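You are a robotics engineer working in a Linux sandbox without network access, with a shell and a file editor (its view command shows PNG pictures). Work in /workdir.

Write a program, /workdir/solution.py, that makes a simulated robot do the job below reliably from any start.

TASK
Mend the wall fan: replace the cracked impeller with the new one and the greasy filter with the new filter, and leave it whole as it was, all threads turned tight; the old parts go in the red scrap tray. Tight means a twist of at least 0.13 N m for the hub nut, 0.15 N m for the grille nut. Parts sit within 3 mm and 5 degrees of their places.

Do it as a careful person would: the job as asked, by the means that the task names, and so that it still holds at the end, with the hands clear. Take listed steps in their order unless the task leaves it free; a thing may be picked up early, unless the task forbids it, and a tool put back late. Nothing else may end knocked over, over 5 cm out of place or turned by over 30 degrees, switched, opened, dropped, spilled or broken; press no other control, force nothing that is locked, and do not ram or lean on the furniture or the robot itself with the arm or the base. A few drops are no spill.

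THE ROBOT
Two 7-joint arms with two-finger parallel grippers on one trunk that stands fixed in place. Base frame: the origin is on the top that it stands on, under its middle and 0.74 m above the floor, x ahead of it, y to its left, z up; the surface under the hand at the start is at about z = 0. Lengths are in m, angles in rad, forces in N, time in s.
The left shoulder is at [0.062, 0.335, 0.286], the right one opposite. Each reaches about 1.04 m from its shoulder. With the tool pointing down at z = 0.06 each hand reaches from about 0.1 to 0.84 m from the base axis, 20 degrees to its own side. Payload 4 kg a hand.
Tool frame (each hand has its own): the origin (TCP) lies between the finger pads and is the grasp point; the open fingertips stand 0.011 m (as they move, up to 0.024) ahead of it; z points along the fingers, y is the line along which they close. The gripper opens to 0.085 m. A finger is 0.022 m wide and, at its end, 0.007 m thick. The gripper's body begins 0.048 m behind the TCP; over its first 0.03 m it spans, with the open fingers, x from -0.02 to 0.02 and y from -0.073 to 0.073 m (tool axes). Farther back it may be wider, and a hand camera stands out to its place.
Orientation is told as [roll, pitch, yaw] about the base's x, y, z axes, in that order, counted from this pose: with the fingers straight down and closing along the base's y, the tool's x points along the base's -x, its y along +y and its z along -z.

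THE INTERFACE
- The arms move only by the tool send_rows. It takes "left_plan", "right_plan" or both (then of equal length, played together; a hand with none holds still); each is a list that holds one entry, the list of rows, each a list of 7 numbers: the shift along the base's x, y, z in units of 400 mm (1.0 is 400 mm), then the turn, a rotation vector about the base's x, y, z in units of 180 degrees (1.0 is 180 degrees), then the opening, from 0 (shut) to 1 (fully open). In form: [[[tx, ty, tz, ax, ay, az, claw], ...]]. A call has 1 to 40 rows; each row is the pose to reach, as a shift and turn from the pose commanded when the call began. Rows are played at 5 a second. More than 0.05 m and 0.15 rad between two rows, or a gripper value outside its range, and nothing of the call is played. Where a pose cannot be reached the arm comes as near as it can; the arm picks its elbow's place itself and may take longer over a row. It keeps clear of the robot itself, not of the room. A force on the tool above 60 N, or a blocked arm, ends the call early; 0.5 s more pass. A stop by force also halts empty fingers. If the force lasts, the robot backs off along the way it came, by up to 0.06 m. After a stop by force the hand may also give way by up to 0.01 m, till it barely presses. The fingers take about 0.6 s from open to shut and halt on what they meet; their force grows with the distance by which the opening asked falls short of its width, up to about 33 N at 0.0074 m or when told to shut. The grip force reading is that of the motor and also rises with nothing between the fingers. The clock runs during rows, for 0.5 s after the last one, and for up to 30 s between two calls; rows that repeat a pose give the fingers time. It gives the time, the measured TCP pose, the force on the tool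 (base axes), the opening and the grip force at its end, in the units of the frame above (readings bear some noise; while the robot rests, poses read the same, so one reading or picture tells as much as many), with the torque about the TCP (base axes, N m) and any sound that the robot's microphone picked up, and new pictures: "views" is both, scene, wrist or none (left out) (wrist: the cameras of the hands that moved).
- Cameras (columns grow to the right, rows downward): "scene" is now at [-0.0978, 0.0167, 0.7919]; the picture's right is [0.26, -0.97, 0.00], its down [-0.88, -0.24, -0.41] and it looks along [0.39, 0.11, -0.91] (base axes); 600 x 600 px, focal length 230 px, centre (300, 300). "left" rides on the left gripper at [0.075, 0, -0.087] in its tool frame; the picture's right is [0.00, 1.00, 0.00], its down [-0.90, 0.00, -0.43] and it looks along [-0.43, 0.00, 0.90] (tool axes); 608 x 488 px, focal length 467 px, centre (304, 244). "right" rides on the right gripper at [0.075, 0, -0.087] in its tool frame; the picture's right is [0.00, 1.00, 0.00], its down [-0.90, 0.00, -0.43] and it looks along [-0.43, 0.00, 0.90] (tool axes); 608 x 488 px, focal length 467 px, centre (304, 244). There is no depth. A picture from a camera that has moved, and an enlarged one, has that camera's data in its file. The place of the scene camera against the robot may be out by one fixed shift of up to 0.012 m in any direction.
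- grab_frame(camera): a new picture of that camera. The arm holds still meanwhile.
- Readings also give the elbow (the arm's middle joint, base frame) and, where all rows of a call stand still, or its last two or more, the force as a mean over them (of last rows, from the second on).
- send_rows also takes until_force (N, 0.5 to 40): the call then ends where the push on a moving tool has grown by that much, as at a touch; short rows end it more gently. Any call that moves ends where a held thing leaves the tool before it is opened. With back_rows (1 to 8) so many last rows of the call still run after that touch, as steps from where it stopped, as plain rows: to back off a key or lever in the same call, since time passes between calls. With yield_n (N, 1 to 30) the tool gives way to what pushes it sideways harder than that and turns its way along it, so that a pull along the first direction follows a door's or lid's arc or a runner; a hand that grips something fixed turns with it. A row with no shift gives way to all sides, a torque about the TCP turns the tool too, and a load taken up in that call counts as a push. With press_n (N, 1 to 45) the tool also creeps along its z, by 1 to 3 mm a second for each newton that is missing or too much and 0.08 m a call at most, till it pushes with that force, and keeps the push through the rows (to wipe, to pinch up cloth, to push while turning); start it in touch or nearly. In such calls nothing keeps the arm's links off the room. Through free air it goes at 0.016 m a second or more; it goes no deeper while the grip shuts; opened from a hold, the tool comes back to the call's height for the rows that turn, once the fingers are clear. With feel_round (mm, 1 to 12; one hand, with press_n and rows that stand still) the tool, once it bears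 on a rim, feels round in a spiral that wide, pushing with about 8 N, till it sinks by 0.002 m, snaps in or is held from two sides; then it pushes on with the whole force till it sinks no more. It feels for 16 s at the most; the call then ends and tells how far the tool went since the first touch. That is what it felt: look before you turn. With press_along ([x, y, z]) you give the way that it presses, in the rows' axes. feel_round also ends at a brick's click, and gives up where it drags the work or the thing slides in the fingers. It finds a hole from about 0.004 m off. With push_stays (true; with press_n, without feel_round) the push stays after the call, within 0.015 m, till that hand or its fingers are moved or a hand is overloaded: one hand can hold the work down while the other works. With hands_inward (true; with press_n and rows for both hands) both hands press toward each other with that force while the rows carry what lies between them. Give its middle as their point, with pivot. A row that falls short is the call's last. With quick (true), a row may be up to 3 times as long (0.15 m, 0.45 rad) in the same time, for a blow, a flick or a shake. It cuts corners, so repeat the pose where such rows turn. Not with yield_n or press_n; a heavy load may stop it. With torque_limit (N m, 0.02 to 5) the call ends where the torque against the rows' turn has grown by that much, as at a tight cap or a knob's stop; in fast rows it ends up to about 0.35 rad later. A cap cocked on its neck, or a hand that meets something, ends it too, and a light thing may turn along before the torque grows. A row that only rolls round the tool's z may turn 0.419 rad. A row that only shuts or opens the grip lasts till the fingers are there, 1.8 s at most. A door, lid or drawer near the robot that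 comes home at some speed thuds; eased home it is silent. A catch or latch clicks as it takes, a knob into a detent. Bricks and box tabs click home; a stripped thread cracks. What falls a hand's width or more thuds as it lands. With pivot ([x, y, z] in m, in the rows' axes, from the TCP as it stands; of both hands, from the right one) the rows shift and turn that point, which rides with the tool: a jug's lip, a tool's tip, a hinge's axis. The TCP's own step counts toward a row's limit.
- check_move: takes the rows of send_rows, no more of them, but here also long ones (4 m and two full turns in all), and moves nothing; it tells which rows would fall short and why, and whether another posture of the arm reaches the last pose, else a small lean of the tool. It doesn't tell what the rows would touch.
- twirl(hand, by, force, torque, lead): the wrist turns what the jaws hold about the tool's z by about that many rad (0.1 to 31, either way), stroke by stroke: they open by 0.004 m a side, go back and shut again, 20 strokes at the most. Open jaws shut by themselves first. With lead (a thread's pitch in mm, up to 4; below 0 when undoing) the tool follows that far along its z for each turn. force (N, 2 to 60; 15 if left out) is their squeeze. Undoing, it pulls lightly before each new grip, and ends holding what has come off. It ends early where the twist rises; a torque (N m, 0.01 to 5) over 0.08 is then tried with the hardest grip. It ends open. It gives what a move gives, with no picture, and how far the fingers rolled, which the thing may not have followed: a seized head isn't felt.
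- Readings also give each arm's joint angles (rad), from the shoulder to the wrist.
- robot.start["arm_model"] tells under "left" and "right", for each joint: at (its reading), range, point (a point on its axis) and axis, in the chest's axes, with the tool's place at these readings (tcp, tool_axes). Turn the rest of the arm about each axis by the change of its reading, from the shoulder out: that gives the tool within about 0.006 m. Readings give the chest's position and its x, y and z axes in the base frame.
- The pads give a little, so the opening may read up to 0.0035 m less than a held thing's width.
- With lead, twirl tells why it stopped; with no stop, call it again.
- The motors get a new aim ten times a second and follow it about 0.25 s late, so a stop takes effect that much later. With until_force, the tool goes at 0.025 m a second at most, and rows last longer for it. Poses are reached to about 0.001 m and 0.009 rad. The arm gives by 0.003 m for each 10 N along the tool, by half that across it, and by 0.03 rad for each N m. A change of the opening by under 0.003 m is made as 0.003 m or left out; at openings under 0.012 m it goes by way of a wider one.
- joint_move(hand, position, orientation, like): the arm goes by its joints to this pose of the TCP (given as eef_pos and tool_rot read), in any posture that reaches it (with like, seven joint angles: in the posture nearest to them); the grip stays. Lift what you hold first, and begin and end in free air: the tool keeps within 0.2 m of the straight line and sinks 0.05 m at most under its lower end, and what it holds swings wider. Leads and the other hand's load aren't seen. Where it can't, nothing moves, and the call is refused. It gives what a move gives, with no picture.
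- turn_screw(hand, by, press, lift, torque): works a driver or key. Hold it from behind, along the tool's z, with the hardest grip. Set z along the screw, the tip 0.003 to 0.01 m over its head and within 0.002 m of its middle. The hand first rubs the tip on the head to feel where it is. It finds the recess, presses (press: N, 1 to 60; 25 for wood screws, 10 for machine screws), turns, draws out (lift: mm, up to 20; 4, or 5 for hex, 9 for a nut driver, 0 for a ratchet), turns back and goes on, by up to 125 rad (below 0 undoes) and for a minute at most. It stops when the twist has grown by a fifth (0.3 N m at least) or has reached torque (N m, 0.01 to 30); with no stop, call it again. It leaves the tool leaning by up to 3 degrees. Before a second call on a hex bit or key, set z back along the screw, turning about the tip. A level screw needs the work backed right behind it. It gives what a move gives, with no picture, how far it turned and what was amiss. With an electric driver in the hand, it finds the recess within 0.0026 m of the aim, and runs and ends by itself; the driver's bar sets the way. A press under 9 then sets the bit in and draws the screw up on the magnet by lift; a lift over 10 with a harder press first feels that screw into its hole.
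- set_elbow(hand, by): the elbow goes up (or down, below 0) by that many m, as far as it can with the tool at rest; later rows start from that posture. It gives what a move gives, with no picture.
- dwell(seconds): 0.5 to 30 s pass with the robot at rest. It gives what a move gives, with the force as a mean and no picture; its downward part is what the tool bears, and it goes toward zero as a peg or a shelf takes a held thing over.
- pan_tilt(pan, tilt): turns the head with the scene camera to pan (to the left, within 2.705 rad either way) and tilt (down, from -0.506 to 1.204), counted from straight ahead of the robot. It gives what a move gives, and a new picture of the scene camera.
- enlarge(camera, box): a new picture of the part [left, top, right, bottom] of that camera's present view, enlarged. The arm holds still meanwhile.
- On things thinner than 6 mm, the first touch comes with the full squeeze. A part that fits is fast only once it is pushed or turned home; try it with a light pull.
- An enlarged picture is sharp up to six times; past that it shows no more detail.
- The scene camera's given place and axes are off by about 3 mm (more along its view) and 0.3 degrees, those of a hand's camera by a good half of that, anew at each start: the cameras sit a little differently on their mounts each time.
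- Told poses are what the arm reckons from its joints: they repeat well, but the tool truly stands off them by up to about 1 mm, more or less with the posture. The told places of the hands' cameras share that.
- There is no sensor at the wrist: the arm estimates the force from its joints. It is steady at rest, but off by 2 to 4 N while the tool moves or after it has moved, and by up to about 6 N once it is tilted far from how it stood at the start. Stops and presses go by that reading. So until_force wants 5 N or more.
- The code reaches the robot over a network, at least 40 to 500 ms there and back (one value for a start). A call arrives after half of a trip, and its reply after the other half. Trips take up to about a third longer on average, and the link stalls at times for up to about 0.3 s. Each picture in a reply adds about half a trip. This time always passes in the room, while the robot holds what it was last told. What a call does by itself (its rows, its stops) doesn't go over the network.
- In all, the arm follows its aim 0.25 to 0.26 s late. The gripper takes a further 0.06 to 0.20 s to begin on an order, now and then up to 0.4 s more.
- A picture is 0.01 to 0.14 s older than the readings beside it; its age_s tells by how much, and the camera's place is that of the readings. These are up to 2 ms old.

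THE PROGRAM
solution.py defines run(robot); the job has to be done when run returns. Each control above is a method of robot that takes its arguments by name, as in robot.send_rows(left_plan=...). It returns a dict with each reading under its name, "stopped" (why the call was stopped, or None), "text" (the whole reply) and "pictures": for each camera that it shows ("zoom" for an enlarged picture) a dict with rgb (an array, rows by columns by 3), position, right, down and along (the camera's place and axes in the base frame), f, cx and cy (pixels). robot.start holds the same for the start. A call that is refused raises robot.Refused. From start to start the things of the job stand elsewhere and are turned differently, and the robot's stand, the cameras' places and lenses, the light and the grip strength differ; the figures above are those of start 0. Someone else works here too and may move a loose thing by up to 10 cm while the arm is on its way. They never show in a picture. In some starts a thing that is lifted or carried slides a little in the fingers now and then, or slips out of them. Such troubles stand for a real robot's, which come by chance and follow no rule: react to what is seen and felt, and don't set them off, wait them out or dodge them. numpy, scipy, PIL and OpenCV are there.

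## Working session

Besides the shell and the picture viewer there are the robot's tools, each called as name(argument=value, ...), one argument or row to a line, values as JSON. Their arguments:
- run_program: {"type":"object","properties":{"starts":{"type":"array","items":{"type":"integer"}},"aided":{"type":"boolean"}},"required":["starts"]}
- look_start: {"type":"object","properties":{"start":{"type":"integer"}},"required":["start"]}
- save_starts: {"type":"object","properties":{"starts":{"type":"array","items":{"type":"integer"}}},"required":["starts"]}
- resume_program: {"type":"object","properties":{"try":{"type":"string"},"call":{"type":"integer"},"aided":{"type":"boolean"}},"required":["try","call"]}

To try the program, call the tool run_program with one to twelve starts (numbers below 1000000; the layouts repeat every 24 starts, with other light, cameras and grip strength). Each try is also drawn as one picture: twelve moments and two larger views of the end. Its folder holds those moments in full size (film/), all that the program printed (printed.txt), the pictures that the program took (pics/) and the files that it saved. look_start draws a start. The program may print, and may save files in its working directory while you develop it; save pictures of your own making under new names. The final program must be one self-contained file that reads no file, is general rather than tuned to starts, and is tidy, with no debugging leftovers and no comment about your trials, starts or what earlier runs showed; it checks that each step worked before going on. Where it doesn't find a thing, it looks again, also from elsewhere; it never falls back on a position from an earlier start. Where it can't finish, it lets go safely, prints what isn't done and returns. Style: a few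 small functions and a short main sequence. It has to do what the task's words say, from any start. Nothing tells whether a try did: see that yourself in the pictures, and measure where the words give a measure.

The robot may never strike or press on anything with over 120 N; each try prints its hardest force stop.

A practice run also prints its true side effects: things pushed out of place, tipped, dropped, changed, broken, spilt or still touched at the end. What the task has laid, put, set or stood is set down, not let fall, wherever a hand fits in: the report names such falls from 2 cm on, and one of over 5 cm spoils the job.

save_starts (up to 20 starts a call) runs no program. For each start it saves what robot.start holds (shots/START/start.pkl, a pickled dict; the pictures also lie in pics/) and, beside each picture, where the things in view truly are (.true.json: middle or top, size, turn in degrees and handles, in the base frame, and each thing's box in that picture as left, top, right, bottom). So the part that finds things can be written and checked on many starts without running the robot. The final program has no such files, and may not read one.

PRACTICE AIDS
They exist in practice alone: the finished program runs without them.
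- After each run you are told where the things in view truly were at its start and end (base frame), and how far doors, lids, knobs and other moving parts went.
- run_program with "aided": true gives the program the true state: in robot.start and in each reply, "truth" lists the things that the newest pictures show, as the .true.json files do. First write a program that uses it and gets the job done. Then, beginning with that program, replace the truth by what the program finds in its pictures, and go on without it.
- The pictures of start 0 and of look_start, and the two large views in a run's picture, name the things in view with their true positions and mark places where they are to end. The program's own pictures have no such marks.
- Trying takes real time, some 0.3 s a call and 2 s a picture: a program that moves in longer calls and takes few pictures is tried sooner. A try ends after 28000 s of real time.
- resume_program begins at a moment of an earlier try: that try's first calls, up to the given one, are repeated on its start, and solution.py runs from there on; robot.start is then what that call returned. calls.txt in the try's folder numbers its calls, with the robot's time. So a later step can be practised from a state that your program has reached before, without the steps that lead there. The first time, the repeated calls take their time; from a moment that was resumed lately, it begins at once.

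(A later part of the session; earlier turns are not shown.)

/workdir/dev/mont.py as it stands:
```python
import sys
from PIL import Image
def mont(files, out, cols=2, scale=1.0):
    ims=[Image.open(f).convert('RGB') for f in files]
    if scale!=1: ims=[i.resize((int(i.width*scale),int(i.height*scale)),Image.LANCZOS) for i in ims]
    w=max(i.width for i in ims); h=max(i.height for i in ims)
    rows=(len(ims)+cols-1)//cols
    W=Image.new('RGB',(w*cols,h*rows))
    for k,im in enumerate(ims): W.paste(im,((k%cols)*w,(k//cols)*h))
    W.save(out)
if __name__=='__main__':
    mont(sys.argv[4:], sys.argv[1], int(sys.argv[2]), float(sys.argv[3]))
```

```bash
cd /workdir; cat > dev/reach.py <<'EOF'
import json,pickle,numpy as np
SL=np.array([0.06,0.33]);SR=np.array([0.06,-0.33])
for s in range(24):
    t=json.load(open(f'shots/{s}/pics/000_scene.true.json'))['things']
    out=[]
    for x in t:
        if 'centre' in x and x['name'] not in('greasy filter','fan grille','leaflet'):
            c=np.array(x['centre'][:2])
            out.append(f"{x['name'].split()[-1][:4]} L{np.linalg.norm(c-SL):.3f} R{np.linalg.norm(c-SR):.3f}")
    print(s,' | '.join(out))
d=pickle.load(open('shots/0/start.pkl','rb'))
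for k in('left','right'):
    m=d['arm_model'][k]; P=np.array(m['point']); print(np.linalg.norm(np.diff(P,axis=0),axis=1), np.linalg.norm(P[3]-P[1]),np.linalg.norm(P[5]-P[3]),np.linalg.norm(P[5]-np.array(m['tcp'])))
EOF
python3 dev/reach.py
```

```text
0 hous L0.179 R0.507 | impe L0.438 R0.328 | filt L0.640 R0.333 | nut L0.118 R0.580 | nut L0.247 R0.433 | tray L0.228 R0.796
1 hous L0.179 R0.490 | impe L0.403 R0.388 | filt L0.602 R0.177 | nut L0.111 R0.564 | nut L0.250 R0.417 | tray L0.228 R0.796
2 hous L0.271 R0.839 | impe L0.318 R0.687 | filt L0.341 R0.420 | nut L0.342 R0.909 | nut L0.204 R0.770 | tray L0.528 R0.956
3 hous L0.192 R0.493 | impe L0.310 R0.590 | filt L0.534 R0.253 | nut L0.133 R0.567 | nut L0.258 R0.419 | tray L0.228 R0.796
4 hous L0.197 R0.482 | impe L0.508 R0.242 | filt L0.684 R0.209 | nut L0.137 R0.556 | nut L0.263 R0.409 | tray L0.228 R0.796
5 hous L0.229 R0.706 | impe L0.189 R0.477 | filt L0.429 R0.289 | nut L0.301 R0.751 | nut L0.159 R0.665 | tray L0.528 R0.956
6 hous L0.237 R0.575 | impe L0.273 R0.460 | filt L0.469 R0.205 | nut L0.297 R0.616 | nut L0.187 R0.541 | tray L0.442 R0.858
7 hous L0.266 R0.606 | impe L0.210 R0.451 | filt L0.462 R0.204 | nut L0.309 R0.673 | nut L0.239 R0.543 | tray L0.442 R0.858
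8 hous L0.219 R0.641 | impe L0.271 R0.404 | filt L0.426 R0.243 | nut L0.180 R0.696 | nut L0.273 R0.591 | tray L0.290 R0.893
9 hous L0.218 R0.630 | impe L0.342 R0.402 | filt L0.491 R0.228 | nut L0.185 R0.690 | nut L0.268 R0.574 | tray L0.290 R0.893
10 hous L0.232 R0.685 | impe L0.171 R0.520 | filt L0.476 R0.228 | nut L0.267 R0.759 | nut L0.219 R0.612 | tray L0.528 R0.956
11 hous L0.262 R0.667 | impe L0.141 R0.524 | filt L0.485 R0.252 | nut L0.249 R0.731 | nut L0.293 R0.604 | tray L0.528 R0.956
12 hous L0.218 R0.727 | impe L0.150 R0.533 | filt L0.334 R0.360 | nut L0.270 R0.799 | nut L0.181 R0.655 | tray L0.528 R0.956
13 hous L0.204 R0.755 | impe L0.285 R0.429 | filt L0.430 R0.238 | nut L0.271 R0.821 | nut L0.143 R0.689 | tray L0.528 R0.956
14 hous L0.206 R0.767 | impe L0.180 R0.496 | filt L0.376 R0.311 | nut L0.267 R0.840 | nut L0.155 R0.695 | tray L0.528 R0.956
15 hous L0.245 R0.663 | impe L0.371 R0.320 | filt L0.188 R0.473 | nut L0.250 R0.735 | nut L0.262 R0.593 | tray L0.528 R0.956
16 hous L0.209 R0.494 | impe L0.467 R0.350 | filt L0.599 R0.191 | nut L0.186 R0.565 | nut L0.252 R0.424 | tray L0.228 R0.796
17 hous L0.282 R0.411 | impe L0.520 R0.328 | filt L0.649 R0.219 | nut L0.215 R0.483 | nut L0.351 R0.340 | tray L0.200 R0.699
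18 hous L0.225 R0.733 | impe L0.336 R0.553 | filt L0.397 R0.278 | nut L0.297 R0.789 | nut L0.158 R0.682 | tray L0.528 R0.956
19 hous L0.244 R0.726 | impe L0.209 R0.472 | filt L0.444 R0.236 | nut L0.303 R0.796 | nut L0.197 R0.657 | tray L0.528 R0.956
20 hous L0.212 R0.489 | impe L0.457 R0.203 | filt L0.628 R0.303 | nut L0.137 R0.545 | nut L0.286 R0.439 | tray L0.228 R0.796
21 hous L0.180 R0.512 | impe L0.399 R0.377 | filt L0.584 R0.171 | nut L0.120 R0.585 | nut L0.248 R0.440 | tray L0.256 R0.844
22 hous L0.164 R0.496 | impe L0.384 R0.322 | filt L0.571 R0.167 | nut L0.090 R0.570 | nut L0.237 R0.423 | tray L0.200 R0.699
23 hous L0.190 R0.619 | impe L0.317 R0.390 | filt L0.456 R0.216 | nut L0.197 R0.693 | nut L0.212 R0.545 | tray L0.290 R0.893
[0.12841297 0.21046589 0.21047211 0.20850923 0.10597688 0.16740015] 0.420786097679094 0.31445651527675494 0.30950008077543373
[0.12841445 0.21049943 0.21052708 0.20842361 0.10602    0.16750087] 0.4208367617022068 0.31441386737865107 0.3095014539545816
```

```bash
cd /workdir; cat runs/006_start0/calls.txt | tail -6; cat > dev/lib1.py <<'EOF'
import numpy as np, pickle, cv2, time
from scipy.spatial.transform import Rotation as Rot
R0 = np.diag([-1.0, 1.0, -1.0])
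SH = {'left': np.array([0.06, 0.33]), 'right': np.array([0.06, -0.33])}
def rpy2R(rpy): return Rot.from_euler('xyz', rpy).as_matrix() @ R0
def wrap(a): return (a + np.pi) % (2*np.pi) - np.pi
def short(rep, side):
    return ' | '.join(l.replace(side+'_','') for l in rep['text'].split('\n') if not l.startswith(('left' if side=='right' else 'right','chest','head')))
def tr(rep, *names):
    return [(t['name'], t['centre'], t['yaw'], t['tilt']) for t in rep.get('truth',[]) if 'centre' in t and (t['name'] in names or not names)]
def save(rep, name): pickle.dump(rep, open(name+'.pkl', 'wb'))
class Arm:
    def __init__(s, robot, side, rep=None):
        s.r, s.side = robot, side
        rep = rep or robot.start
        if side+'_eef_pos' not in rep: rep = robot.dwell(seconds=0.5)
        s.take(rep); s.sync(); s.claw = 0.0 if rep[side+'_grip_force'] > 10 else min(1.0, s.width/0.085)
    def heading(s, p): d = np.array(p[:2]) - SH[s.side]; return np.arctan2(d[1], d[0])
    def take(s, rep):
        s.rep = rep; k = s.side
        s.p = np.array(rep[k+'_eef_pos']); s.R = rpy2R(rep[k+'_tool_rot'])
        s.width = rep[k+'_width']; s.f = np.array(rep[k+'_wrist_force']); s.q = np.array(rep[k+'_joint angles'])
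        y = rep[k+'_tool_rot'][2]
        est = s.heading(s.p) - np.pi + (s.q[6] if k == 'right' else -s.q[6])
        s.yaw = est + wrap(y - est)
        return rep
    def sync(s): s.cp, s.cR, s.cyaw = s.p.copy(), s.R.copy(), s.yaw
    def rows(s, way):
        out = []
        for p, yaw, claw in way:
            rv = Rot.from_matrix(rpy2R([0, 0, yaw]) @ s.cR.T).as_rotvec()
            out.append([float(v) for v in (*((np.array(p) - s.cp)/0.4), *(rv/np.pi), claw)])
        return out
    def play(s, way, quiet=False, **kw):
        for i in range(0, len(way), 40):
            part = way[i:i+40]; t0 = time.time()
            rep = s.take(s.r.send_rows(**{s.side+'_plan': [s.rows(part)]}, **kw))
            s.cp, s.cyaw, s.claw = np.array(part[-1][0]), part[-1][1], part[-1][2]; s.cR = rpy2R([0, 0, s.cyaw])
            if not quiet: print(s.side, 'goal', np.round(s.cp, 4), round(s.cyaw, 3), 'err', np.round((s.p - s.cp)*1000, 1), round(s.yaw - s.cyaw, 3), short(rep, s.side), 'real', round(time.time()-t0, 1))
            if rep['stopped'] or 'press_n' in kw or 'yield_n' in kw: s.sync()
            if rep['stopped']: break
        return rep
    def line(s, p0, y0, p, yaw, claw, step=0.045, astep=0.14):
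        d = np.array(p) - p0
        n = max(1, int(np.ceil(max(np.linalg.norm(d)/step, abs(yaw - y0)/astep))))
        return [(p0 + d*i/n, y0 + (yaw - y0)*i/n, claw) for i in range(1, n+1)]
    def move(s, p=None, yaw=None, claw=None, step=0.045, astep=0.14, hold=0, **kw):
        way = s.line(s.cp, s.cyaw, s.cp if p is None else p, s.cyaw if yaw is None else yaw, s.claw if claw is None else claw, step, astep)
        return s.play(way + [way[-1]]*hold, **kw)
    def check(s, way):
        t0 = time.time(); rep = s.r.check_move(**{s.side+'_plan': [s.rows(way)]})
        return {k: v for k, v in rep.items()}, round(time.time()-t0, 1)
    def pic(s, name=None):
        rep = s.r.grab_frame(camera=s.side)
        if name: save(rep, name)
        print('   pic', name, tr(rep))
        return rep
EOF
cat > dev/e4.py <<'EOF'
def run(robot):
    A = Arm(robot,'right')
    print(A.yaw, A.q)
    A.move([0.30,0.03,0.17], 0.0)
    A.move([0.36,0.03,0.04], 0.0)
    A.move([0.36,0.03,0.015], step=0.005, until_force=6)
    A.move(claw=0.5); A.pic('nutdown')
    A.move([0.36,0.03,0.10]); A.pic('nutdown2')
    n=np.array([0.141,0.243,0.124])
    A.move([0.25,0.1,0.2], 1.0)
    A.move([0.141,0.2,0.2], 1.0); A.pic('stud1')
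    for y in np.arange(1.5,-5.1,-0.8):
        way=[(A.cp,(A.cyaw+y)/2,0.45),(A.cp,y,0.45),(n+[0,0,0.05],y,0.45),(n,y,0.45)]
        print(round(y,2), A.check(way))
    A.move(n+[0,0,0.05], 1.0, claw=0.45); A.pic('nut2')
    A.move(n, 1.0, step=0.02)
    print(A.check([(n,y,0.45) for y in np.arange(0.8,-5,-0.2)]))
    print(A.check([(n,y,0.45) for y in np.arange(1.1,3,0.1)]))
EOF
cat dev/lib1.py dev/e4.py > solution.py
```

```text
13 226.2 s twirl
14 226.4 s grab_frame
15 235.1 s twirl
16 235.3 s grab_frame
17 236.8 s send_rows
18 237.0 s grab_frame
```

resume_program(
  try="006_start0",
  call=18,
  aided=true,
)

```text
start 0: the program ran to its end; ended at 257 s after 24 calls; force stops 0; side effects: wf nut0 is still touched; picture: runs/007_start0/film.png
truly, at the start (base frame, m): fan housing middle [0.141, 0.17, 0.055], turned -90.0 degrees; new impeller middle [0.252, -0.064, 0.012], turned -11.0 degrees; new filter middle [0.376, -0.226, 0.011], turned 70.0 degrees; fan grille middle [0.141, 0.17, 0.097], turned -90.0 degrees; grille nut middle [0.141, 0.244, 0.107], turned -90.0 degrees; grille nut middle [0.14, 0.096, 0.107], turned -90.0 degrees; greasy filter middle [0.141, 0.17, 0.083], turned -90.0 degrees; red scrap tray top [0.26, 0.44, 0.004], turned -90.0 degrees; red scrap tray middle [0.26, 0.44, 0.013], turned -90.0 degrees; leaflet middle [0.545, 0.185, 0.133], turned -89.0 degrees
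truly, at the end (base frame, m): fan housing middle [0.141, 0.169, 0.055], turned -90.0 degrees; new impeller middle [0.252, -0.064, 0.012], turned -11.0 degrees; new filter middle [0.376, -0.226, 0.011], turned 70.0 degrees; fan grille middle [0.141, 0.169, 0.097], turned -90.0 degrees; grille nut middle [0.141, 0.243, 0.107], turned -90.0 degrees; grille nut middle [0.36, 0.03, 0.008], turned -178.0 degrees; greasy filter middle [0.141, 0.17, 0.083], turned -91.0 degrees; red scrap tray top [0.26, 0.44, 0.004], turned -90.0 degrees; red scrap tray middle [0.26, 0.44, 0.013], turned -90.0 degrees; leaflet middle [0.545, 0.185, 0.133], turned -89.0 degrees
me': 'fan grille', 'centre': [0.141, 0.169, 0.097], 'size': [0.17, 0.17, 0.036], 'yaw': -90.0, 'tilt': 0, 'foot_top_z': [0.079, 0.115]}, {'name': 'grille nut', 'centre': [0.141, 0.243, 0.107], 'size': [0.027, 0.027, 0.016], 'yaw': -90.0, 'tilt': 0, 'foot_top_z': [0.099, 0.115]}, {'name': 'greasy filter', 'centre': [0.141, 0.17, 0.083], 'size': [0.124, 0.124, 0.021], 'yaw': -91.0, 'tilt': 0, 'foot_top_z': [0.072, 0.093]}, {'name': 'red scrap tray', 'top': [0.26, 0.44, 0.004], 'size': [0.27, 0.15], 'yaw': -90.0}, {'name': 'red scrap tray', 'centre': [0.26, 0.44, 0.013], 'size': [0.28, 0.16, 0.025], 'yaw': -90.0, 'tilt': 0, 'foot_top_z': [0.0, 0.025]}, {'name': 'leaflet', 'centre': [0.545, 0.185, 0.133], 'size': [0.42, 0.193, 0.265], 'yaw': -89.0, 'tilt': 0, 'foot_top_z': [0.0, 0.265]}], 'pictures': {}}, 3.0)
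({'stopped': None, 'text': 'right hand would fall short: row 12, 13, 14, 15, 16, 17, 18, 19 (row 12: joint 7 at its end (1 is at the shoulder); short by 0.0 m and 0.052 rad; another posture of the arm reaches the last pose)', 'right hand would fall short': 'row 12, 13, 14, 15, 16, 17, 18, 19 (row 12: joint 7 at its end (1 is at the shoulder); short by 0.0 m and 0.052 rad; another posture of the arm reaches the last pose)', 'truth': [{'name': 'fan housing', 'centre': [0.141, 0.169, 0.055], 'size': [0.17, 0.17, 0.11], 'yaw': -90.0, 'tilt': 0, 'foot_top_z': [0.0, 0.11]}, {'name': 'new impeller', 'centre': [0.252, -0.064, 0.012], 'size': [0.103, 0.104, 0.024], 'yaw': -11.0, 'tilt': 0, 'foot_top_z': [0.0, 0.024]}, {'name': 'new filter', 'centre': [0.376, -0.226, 0.011], 'size': [0.124, 0.124, 0.021], 'yaw': 70.0, 'tilt': 0, 'foot_top_z': [0.0, 0.021]}, {'name': 'fan grille', 'centre': [0.141, 0.169, 0.097], 'size': [0.17, 0.17, 0.036], 'yaw': -90.0, 'tilt': 0, 'foot_top_z': [0.079, 0.115]}, {'name': 'grille nut', 'centre': [0.141, 0.243, 0.107], 'size': [0.027, 0.027, 0.016], 'yaw': -90.0, 'tilt': 0, 'foot_top_z': [0.099, 0.115]}, {'name': 'greasy filter', 'centre': [0.141, 0.17, 0.083], 'size': [0.124, 0.124, 0.021], 'yaw': -91.0, 'tilt': 0, 'foot_top_z': [0.072, 0.093]}, {'name': 'red scrap tray', 'top': [0.26, 0.44, 0.004], 'size': [0.27, 0.15], 'yaw': -90.0}, {'name': 'red scrap tray', 'centre': [0.26, 0.44, 0.013], 'size': [0.28, 0.16, 0.025], 'yaw': -90.0, 'tilt': 0, 'foot_top_z': [0.0, 0.025]}, {'name': 'leaflet', 'centre': [0.545, 0.185, 0.133], 'size': [0.42, 0.193, 0.265], 'yaw': -89.0, 'tilt': 0, 'foot_top_z': [0.0, 0.265]}], 'pictures': {}}, 0.6)
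```

```bash
ls /workdir/runs
```

```text
002_start1
004_start0
005_start0
006_start0
007_start0
```

```bash
cd /workdir/runs/007_start0; sed -e "s/'truth': \[.*\], 'pictures': {}//" -e "s/, 'right hand would.*'//" printed.txt | cut -c1-620; python3 /workdir/dev/mont.py /tmp/a.png 2 1 $(ls pics/*_right.png | tail -n 4)
```

```text
1.948 [ 0.634  0.852 -1.318  1.751  0.867  1.251  2.915]
right goal [0.3  0.03 0.17] 0.0 err [0.2 0.5 0.3] -0.002 clock: 240.7 | eef_pos: [0.3002, 0.0305, 0.1703] | tool_rot: [0.0, 0.003, -0.002] | wrist_force: [0.9, 1.2, -1.3] | torque: [-0.01, 0.19, 0.08] | width: 0.0269 | grip_force: 32.7 | joint angles: [0.408, 0.609, -0.878, 1.742, 0.531, 1.049, 1.667] | elbow: [0.2801, -0.243, 0.634] | right joints allow a turn about the tool's z of: [6.283, -1.92] real 4.3
right goal [0.36 0.03 0.04] 0.0 err [-0.7  0.6  0.1] 0.002 clock: 242.2 | eef_pos: [0.3593, 0.0306, 0.0401] | tool_rot: [0.0, 0.002, 0.002] | wrist_force: [-0.1, 1.9, -1.6] | torque: [-0.1, 0.13, 0.14] | width: 0.0269 | grip_force: 32.6 | joint angles: [0.442, 0.864, -0.7, 1.751, 0.738, 0.813, 1.641] | elbow: [0.35, -0.2012, 0.5619] | right joints allow a turn about the tool's z of: [6.283, -1.745] real 2.0
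right goal [0.36  0.03  0.015] 0.0 err [-0.5  0.3 12.6] 0.002 clock: 243.9 | eef_pos: [0.3595, 0.0303, 0.0276] | tool_rot: [0.0, 0.002, 0.002] | wrist_force: [0.9, 0.1, 1.2] | torque: [0.2, 0.11, 0.16] | width: 0.0269 | grip_force: 32.9 | joint angles: [0.452, 0.883, -0.682, 1.756, 0.756, 0.787, 1.627] | elbow: [0.3532, -0.195, 0.556] | right joints allow a turn about the tool's z of: [6.283, -1.745] | stopped in row 5 (right hand): the force on the tool changed by as much as was asked; the commanded pose now lies on the row's line, as far along as the tool got real 1.9
right goal [0.3595 0.0303 0.0276] 0.002 err [ 0.   0.  -0.1] 0.0 clock: 245.4 | eef_pos: [0.3595, 0.0303, 0.0275] | tool_rot: [0.0, 0.002, 0.002] | wrist_force: [0.9, 0.2, 0.7] | torque: [0.21, 0.1, 0.16] | width: 0.0425 | grip_force: 0.0 | joint angles: [0.452, 0.883, -0.682, 1.756, 0.756, 0.787, 1.627] | elbow: [0.3532, -0.195, 0.556] | right joints allow a turn about the tool's z of: [6.283, -1.745] real 1.2
   pic nutdown [('fan housing', [0.141, 0.169, 0.055], -90.0, 0), ('new impeller', [0.252, -0.064, 0.012], -11.0, 0), ('new filter', [0.376, -0.226, 0.011], 70.0, 0), ('fan grille', [0.141, 0.169, 0.097], -90.0, 0), ('grille nut', [0.141, 0.243, 0.107], -90.0, 0), ('grille nut', [0.36, 0.03, 0.008], -178.0, 0), ('greasy filter', [0.141, 0.17, 0.083], -91.0, 0), ('leaflet', [0.545, 0.185, 0.133], -89.0, 0), ('red scrap tray', [0.26, 0.44, 0.013], -90.0, 0)]
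right goal [0.36 0.03 0.1 ] 0.002 err [ 0.3 -0.2  0.2] -0.002 clock: 246.9 | eef_pos: [0.3603, 0.0298, 0.1002] | tool_rot: [0.002, 0.0, 0.0] | wrist_force: [0.3, -0.4, -2.6] | torque: [0.29, 0.11, -0.05] | width: 0.0425 | grip_force: 0.0 | joint angles: [0.393, 0.77, -0.782, 1.707, 0.649, 0.942, 1.71] | elbow: [0.3299, -0.2262, 0.5911] | right joints allow a turn about the tool's z of: [6.283, -1.745] real 1.0
   pic nutdown2 [('fan housing', [0.141, 0.169, 0.055], -90.0, 0), ('new impeller', [0.252, -0.064, 0.012], -11.0, 0), ('new filter', [0.376, -0.226, 0.011], 70.0, 0), ('fan grille', [0.141, 0.169, 0.097], -90.0, 0), ('grille nut', [0.141, 0.243, 0.107], -90.0, 0), ('grille nut', [0.36, 0.03, 0.008], -178.0, 0), ('greasy filter', [0.141, 0.17, 0.083], -91.0, 0), ('leaflet', [0.545, 0.185, 0.133], -89.0, 0), ('red scrap tray', [0.26, 0.44, 0.013], -90.0, 0)]
right goal [0.25 0.1  0.2 ] 1.0 err [ 0.  -0.8 -0.1] -0.002 clock: 249.6 | eef_pos: [0.25, 0.0992, 0.1999] | tool_rot: [0.0, -0.003, 0.998] | wrist_force: [1.4, 1.3, -2.9] | torque: [-0.16, 0.35, 0.01] | width: 0.0425 | grip_force: 0.1 | joint angles: [0.525, 0.742, -1.11, 1.571, 0.691, 1.264, 2.393] | elbow: [0.3069, -0.197, 0.6001] | right joints allow a turn about the tool's z of: [6.283, -1.047] real 1.5
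right goal [0.141 0.2   0.2  ] 1.0 err [ 0.2 -0.4 -0.6] -0.002 clock: 251.1 | eef_pos: [0.1412, 0.1996, 0.1994] | tool_rot: [-0.004, -0.001, 0.998] | wrist_force: [2.1, 0.1, -0.7] | torque: [0.13, 0.2, -0.03] | width: 0.0425 | grip_force: 0.0 | joint angles: [0.927, 0.841, -1.019, 1.314, 0.709, 1.363, 2.211] | elbow: [0.2531, -0.0868, 0.5709] | right joints allow a turn about the tool's z of: [1.396, -1.047] real 0.9
   pic stud1 [('fan housing', [0.141, 0.169, 0.055], -90.0, 0), ('new impeller', [0.252, -0.064, 0.012], -11.0, 0), ('new filter', [0.376, -0.226, 0.011], 70.0, 0), ('fan grille', [0.141, 0.169, 0.097], -90.0, 0), ('grille nut', [0.141, 0.243, 0.107], -90.0, 0), ('greasy filter', [0.141, 0.17, 0.083], -91.0, 0), ('red scrap tray', [0.26, 0.44, 0.013], -90.0, 0), ('leaflet', [0.545, 0.185, 0.133], -89.0, 0)]
1.5 ({'stopped': None, 'text': 'every row is in reach', 'every row is in reach': '', }, 0.3)
0.7 ({'stopped': None, 'text': 'right hand would fall short: row 3, 4 (row 3: the arm would meet the other arm; short by 0.016 m and 0.0 rad; no clear posture reaches the last pose from here; it does with the tool turned by [0.017, 0.262, 0.0] rad about the base axes)', }, 0.4)
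-0.1 ({'stopped': None, 'text': 'right hand would fall short: row 3, 4 (row 3: the arm would meet the other arm; short by 0.023 m and 0.0 rad; no clear posture reaches the last pose from here; it does with the tool turned by [0.035, 0.262, 0.0] rad about the base axes)', }, 0.3)
-0.9 ({'stopped': None, 'text': 'right hand would fall short: row 2, 3, 4 (row 2: the arm would meet the other arm; short by 0.0 m and 0.349 rad; no clear posture reaches the last pose from here; it does with the tool turned by [0.052, 0.524, 0.0] rad about the base axes)', }, 0.3)
-1.7 ({'stopped': None, 'text': 'right hand would fall short: row 2, 3, 4 (row 2: the arm would meet the other arm; short by 0.0 m and 1.134 rad; no clear posture reaches the last pose from here; it does with the tool turned by [0.035, 0.262, 0.0] rad about the base axes)', }, 0.5)
-2.5 ({'stopped': None, 'text': 'right hand would fall short: row 1, 2, 3, 4 (row 1: the arm would meet the other arm; short by 0.0 m and 0.192 rad; no clear posture reaches the last pose from here; it does with the tool turned by [0.209, 0.157, 0.0] rad about the base axes)', }, 0.6)
-3.3 ({'stopped': None, 'text': 'right hand would fall short: row 1, 2, 3, 4 (row 1: the arm would meet the other arm; short by 0.0 m and 0.593 rad; another posture of the arm reaches the last pose)', }, 0.8)
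-4.1 ({'stopped': None, 'text': 'right hand would fall short: row 1, 2, 3, 4 (row 1: the arm would meet the other arm; short by 0.0 m and 0.995 rad; another posture of the arm reaches the last pose)', }, 1.0)
-4.9 ({'stopped': None, 'text': 'right hand would fall short: row 1, 2 (row 1: the arm would meet the other arm; short by 0.0 m and 1.396 rad; another posture of the arm reaches the last pose)', }, 1.2)
right goal [0.141 0.243 0.174] 1.0 err [ -0.2 -13.6   7.3] -0.002 clock: 254.8 | eef_pos: [0.1408, 0.2294, 0.1813] | tool_rot: [0.0, -0.002, 0.998] | wrist_force: [0.4, -0.1, -0.6] | torque: [0.15, 0.33, 0.05] | width: 0.0384 | grip_force: 0.0 | joint angles: [0.986, 0.908, -0.986, 1.22, 0.737, 1.37, 2.229] | elbow: [0.2479, -0.0611, 0.5488] | right hand out of reach, approached as far as the arm can: row 2 (row 2: the arm would meet the other arm; short by 0.016 m and 0.0 rad) | right joints allow a turn about the tool's z of: [0.873, -1.047] real 0.8
   pic nut2 [('fan housing', [0.141, 0.169, 0.055], -90.0, 0), ('new impeller', [0.252, -0.064, 0.012], -11.0, 0), ('new filter', [0.376, -0.226, 0.011], 70.0, 0), ('fan grille', [0.141, 0.169, 0.097], -90.0, 0), ('grille nut', [0.141, 0.243, 0.107], -90.0, 0), ('greasy filter', [0.141, 0.17, 0.083], -91.0, 0), ('red scrap tray', [0.26, 0.44, 0.013], -90.0, 0), ('leaflet', [0.545, 0.185, 0.133], -89.0, 0)]
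right goal [0.141 0.243 0.124] 1.0 err [ -1.5 -12.3  12.2] -0.0 clock: 256.4 | eef_pos: [0.1395, 0.2307, 0.1362] | tool_rot: [0.007, -0.009, 1.0] | wrist_force: [-1.0, -0.4, 6.8] | torque: [0.32, 0.29, 0.3] | width: 0.0391 | grip_force: 1.8 | joint angles: [0.983, 0.953, -0.956, 1.293, 0.775, 1.264, 2.192] | elbow: [0.255, -0.0512, 0.5339] | right joints allow a turn about the tool's z of: [0.698, -1.047] real 1.3
({'stopped': None, 'text': 'right hand would fall short: row 5, 6, 7, 8, 9, 10, 11, 12, 13, 14, 15, 16, 17, 18, 19, 20, 21, 22, 23, 24, 25 (row 5: the arm would meet the other arm; short by 0.0 m and 0.192 rad; another posture of the arm reaches the last pose)', }, 3.0)
({'stopped': None, 'text': 'right hand would fall short: row 12, 13, 14, 15, 16, 17, 18, 19 (row 12: joint 7 at its end (1 is at the shoulder); short by 0.0 m and 0.052 rad; another posture of the arm reaches the last pose)', }, 0.6)
```

View /tmp/a.png

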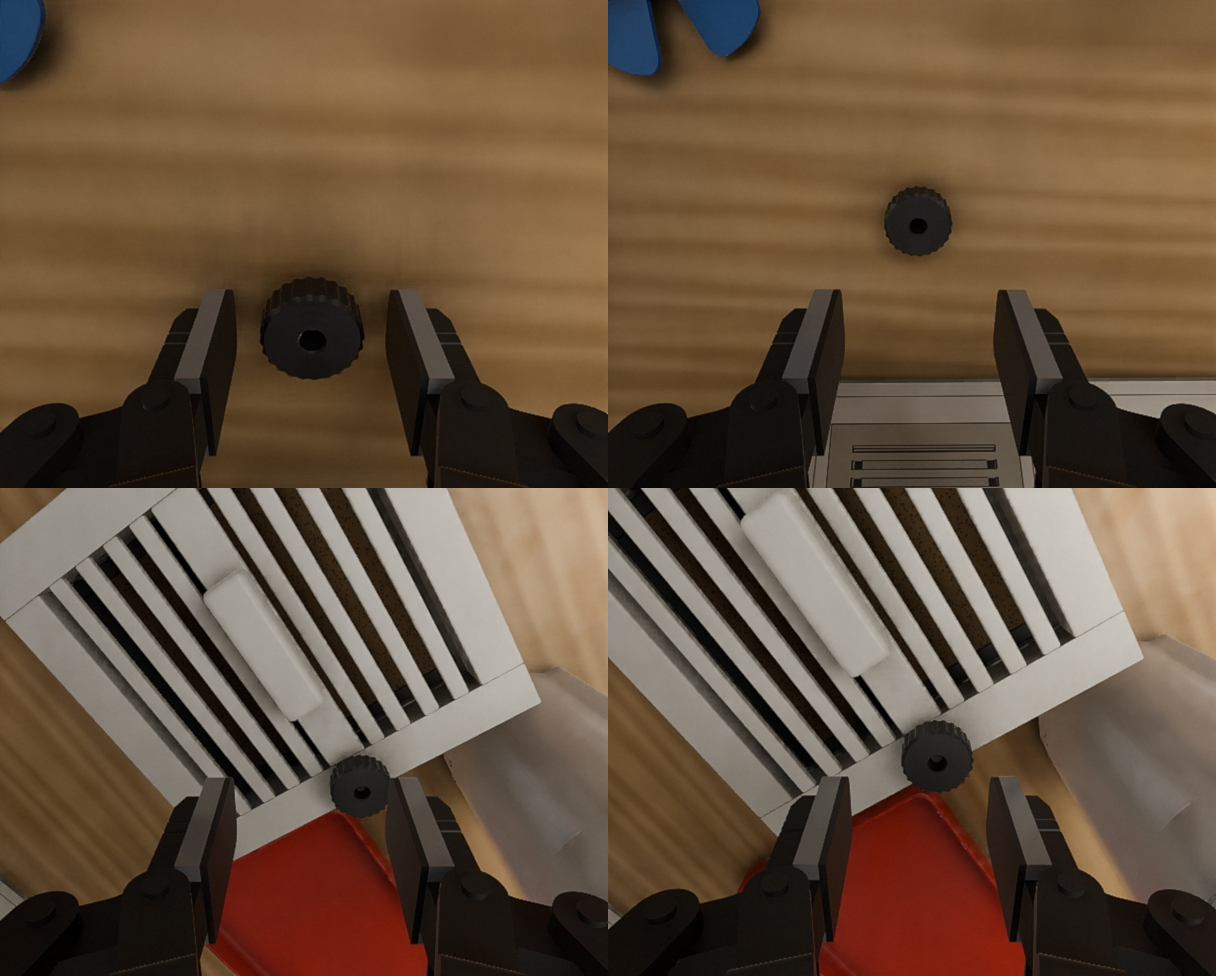

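```bash
cd /workdir; cat > dev/topdown.py <<'EOF'
import pickle,numpy as np,cv2,json,sys
def project(pic,P):
    d=P-pic['position']; z=d@pic['along']
    return pic['cx']+pic['f']*(d@pic['right'])/z, pic['cy']+pic['f']*(d@pic['down'])/z
def top(pic,z=0,res=0.004):
    xs=np.arange(0.95,-0.55,-res); ys=np.arange(1.0,-0.9,-res)
    X,Y=np.meshgrid(xs,ys,indexing='ij')
    u,v=project(pic,np.stack([X,Y,np.full_like(X,z)],-1))
    return cv2.remap(pic['rgb'],(u-0.5).astype('f4'),(v-0.5).astype('f4'),cv2.INTER_LINEAR)
if __name__=='__main__':
  ims=[]
  for s in map(int,sys.argv[1:]):
    d=pickle.load(open(f'shots/{s}/start.pkl','rb'))
    im=top(d['pictures']['scene']).copy()
    px=lambda x,y:(int((1.0-y)/0.004),int((0.95-x)/0.004))
    for c in[(0,0),(0.06,0.33),(0.06,-0.33)]: cv2.circle(im,px(*c),3,(0,255,0),-1)
    for c in[(0.06,0.33),(0.06,-0.33)]:
        for r in(0.245,0.70): cv2.circle(im,px(*c),int(r/0.004),(0,255,255) if c[1]>0 else (255,0,255),1)
    cv2.putText(im,str(s),(5,20),0,0.7,(255,255,0),2)
    ims.append(im)
  W=np.vstack([np.hstack(ims[i:i+3]) for i in range(0,len(ims),3)])
  cv2.imwrite('/tmp/a.png',W[...,::-1])
EOF
python3 dev/topdown.py 0 2 6 8 12 17 22 15 20
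```

```text
(no output)
```

View /tmp/a.png

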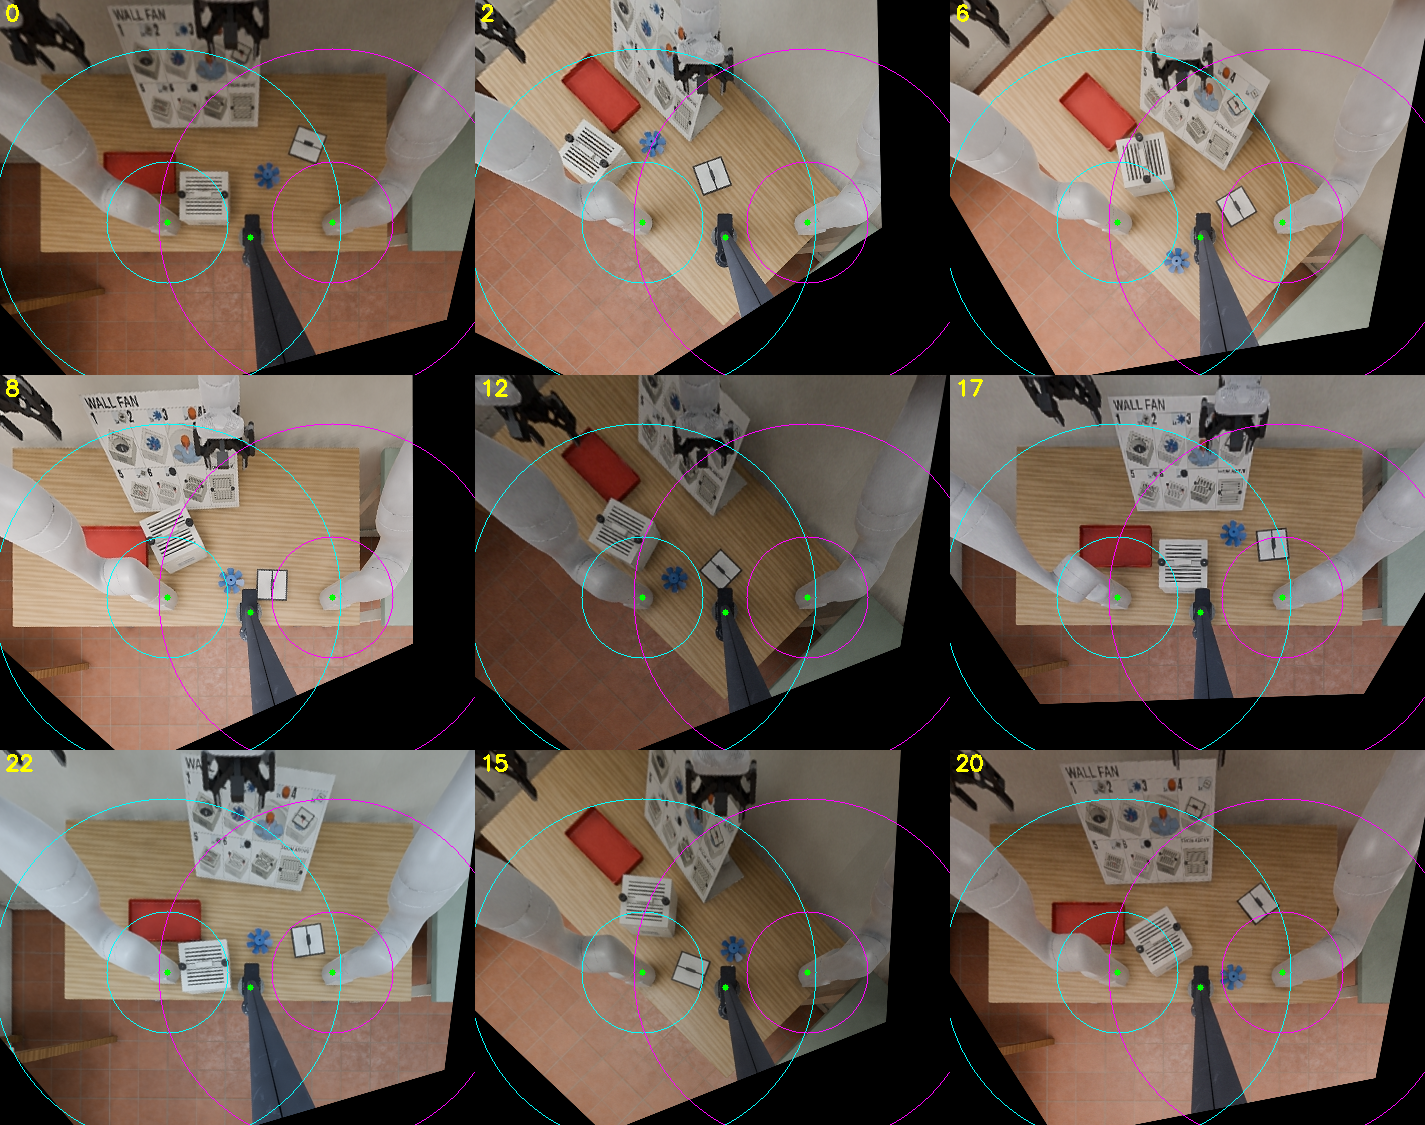

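```bash
cd /workdir; cat >> dev/lib1.py <<'EOF'
def T(rep, name): return [t for t in rep['truth'] if t['name']==name and 'centre' in t]
def roll(A, p, y0, y1, claw, rate=0.41):
    n = int(np.ceil(abs(y1-y0)/rate))
    return [(p, y0+(y1-y0)*i/n, claw) for i in range(1, n+1)]
EOF
cat > dev/e5.py <<'EOF'
def undo(A, c, z, wide, turns=7, sign=1):
    h = A.heading(c); lo, hi = h-5.9, h-0.4
    if sign < 0: lo, hi = hi, lo
    p = np.array([c[0], c[1], z]); op = wide/0.085
    A.move(p+[0,0,0.06], A.cyaw, claw=op)
    A.play(roll(A, A.cp, A.cyaw, lo, op)); A.pic()
    print(A.check(roll(A, p, lo, hi, op, 0.5))[0]['text'])
    A.move(p, step=0.02)
    for k in range(turns+1):
        A.play([(p, lo, 0.0)] + roll(A, p, lo, hi, 0.0))
        print('   ', tr(A.r.grab_frame(camera=A.side), 'grille nut', 'fan housing', 'hub nut'))
        if k == turns: break
        p2 = p + [0,0,0.00088]
        A.play([(p, hi, op)] + [(p2, hi, op)] + roll(A, p2, hi, lo, op), quiet=True); p = p2
    A.move(p+[0,0,0.02], step=0.004, until_force=6)
def run(robot):
    A, B = Arm(robot,'left'), Arm(robot,'right')
    B.move([0.22,-0.08,0.32])
    nuts = [np.array(t['centre']) for t in T(robot.start,'grille nut')]
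    A.move([0.33,0.40,0.25])
    undo(A, nuts[0], 0.125, 0.038)
    A.move(A.cp+[0,0,0.03]); A.pic()
EOF
cat dev/lib1.py dev/e5.py > solution.py
```

```text
(no output)
```

run_program(
  starts=[11],
  aided=true,
)

```text
start 11: the program ran to its end; ended at 112 s after 33 calls; force stops 0; side effects: wf nut0 is still touched; picture: runs/008_start11/film.png
truly, at the start (base frame, m): fan housing middle [0.318, 0.285, 0.055], turned -82.0 degrees; new impeller middle [0.094, 0.193, 0.012], turned -38.0 degrees; new filter middle [0.213, -0.13, 0.011], turned -143.0 degrees; fan grille middle [0.318, 0.285, 0.097], turned -82.0 degrees; grille nut middle [0.307, 0.358, 0.107], turned -82.0 degrees; grille nut middle [0.328, 0.211, 0.107], turned -82.0 degrees; greasy filter middle [0.318, 0.285, 0.083], turned -82.0 degrees; red scrap tray top [0.566, 0.481, 0.004], turned -135.0 degrees; leaflet middle [0.521, 0.08, 0.133], turned -145.0 degrees; red scrap tray middle [0.566, 0.481, 0.013], turned -135.0 degrees
truly, at the end (base frame, m): fan housing middle [0.318, 0.284, 0.055], turned -82.0 degrees; new impeller middle [0.094, 0.193, 0.012], turned -38.0 degrees; new filter middle [0.213, -0.13, 0.011], turned -143.0 degrees; fan grille middle [0.318, 0.284, 0.097], turned -82.0 degrees; grille nut middle [0.307, 0.357, 0.163], turned -74.0 degrees; grille nut middle [0.328, 0.211, 0.107], turned -82.0 degrees; greasy filter middle [0.318, 0.284, 0.083], turned -82.0 degrees; red scrap tray middle [0.566, 0.481, 0.013], turned -135.0 degrees; leaflet middle [0.521, 0.08, 0.133], turned -145.0 degrees
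grille nut', [0.328, 0.211, 0.107], -82.0, 0)]
left goal [0.307  0.358  0.1303] -0.287 err [0.1 0.1 0.8] 0.004 clock: 95.0 | eef_pos: [0.3071, 0.3581, 0.1311] | tool_rot: [0.0, -0.004, -0.283] | wrist_force: [-1.7, -0.2, -2.0] | torque: [0.06, -0.31, -0.1] | width: 0.0264 | grip_force: 31.6 | joint angles: [0.829, 0.278, 1.157, 2.403, -0.422, 0.667, -2.204] | elbow: [0.149, 0.2468, 0.6889] | left joints allow a turn about the tool's z of: [6.283, -2.094] real 15.4
    [('fan housing', [0.318, 0.284, 0.055], -82.0, 0), ('grille nut', [0.307, 0.357, 0.113], -30.0, 0), ('grille nut', [0.328, 0.211, 0.107], -82.0, 0)]
left goal [0.307  0.358  0.1312] -0.287 err [0.1 0.  0.3] -0.001 clock: 106.9 | eef_pos: [0.3071, 0.358, 0.1315] | tool_rot: [0.004, 0.0, -0.288] | wrist_force: [0.2, 0.2, -0.2] | torque: [0.1, -0.26, 0.12] | width: 0.0264 | grip_force: 31.8 | joint angles: [0.838, 0.279, 1.161, 2.4, -0.415, 0.668, -2.211] | elbow: [0.148, 0.2461, 0.689] | left joints allow a turn about the tool's z of: [6.283, -2.094] real 17.0
    [('fan housing', [0.318, 0.284, 0.055], -82.0, 0), ('grille nut', [0.307, 0.358, 0.113], -74.0, 1), ('grille nut', [0.328, 0.211, 0.107], -82.0, 0)]
left goal [0.307  0.358  0.1512] -0.287 err [ 0.  -0.1  0.3] 0.001 clock: 109.5 | eef_pos: [0.307, 0.3579, 0.1515] | tool_rot: [0.003, -0.002, -0.286] | wrist_force: [-0.5, 0.6, -0.1] | torque: [-0.19, -0.09, -0.03] | width: 0.0264 | grip_force: 31.8 | joint angles: [0.958, 0.209, 1.257, 2.367, -0.298, 0.728, -2.339] | elbow: [0.1221, 0.2591, 0.696] | left joints allow a turn about the tool's z of: [5.76, -2.094] real 4.4
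left goal [0.307  0.358  0.1812] -0.287 err [-0.2 -0.5  0. ] 0.002 clock: 110.8 | eef_pos: [0.3068, 0.3575, 0.1812] | tool_rot: [0.003, 0.0, -0.285] | wrist_force: [-1.9, 0.4, -1.2] | torque: [0.03, -0.4, -0.17] | width: 0.0264 | grip_force: 31.5 | joint angles: [1.182, 0.068, 1.391, 2.309, -0.089, 0.82, -2.587] | elbow: [0.0828, 0.301, 0.705] | left joints allow a turn about the tool's z of: [5.76, -2.094] real 1.8
   pic None [('fan housing', [0.318, 0.284, 0.055], -82.0, 0), ('new impeller', [0.094, 0.193, 0.012], -38.0, 0), ('new filter', [0.213, -0.13, 0.011], -143.0, 0), ('fan grille', [0.318, 0.284, 0.097], -82.0, 0), ('grille nut', [0.307, 0.357, 0.163], -74.0, 1), ('grille nut', [0.328, 0.211, 0.107], -82.0, 0), ('greasy filter', [0.318, 0.284, 0.083], -82.0, 0), ('red scrap tray', [0.566, 0.481, 0.013], -135.0, 0), ('leaflet', [0.521, 0.08, 0.133], -145.0, 0)]
```

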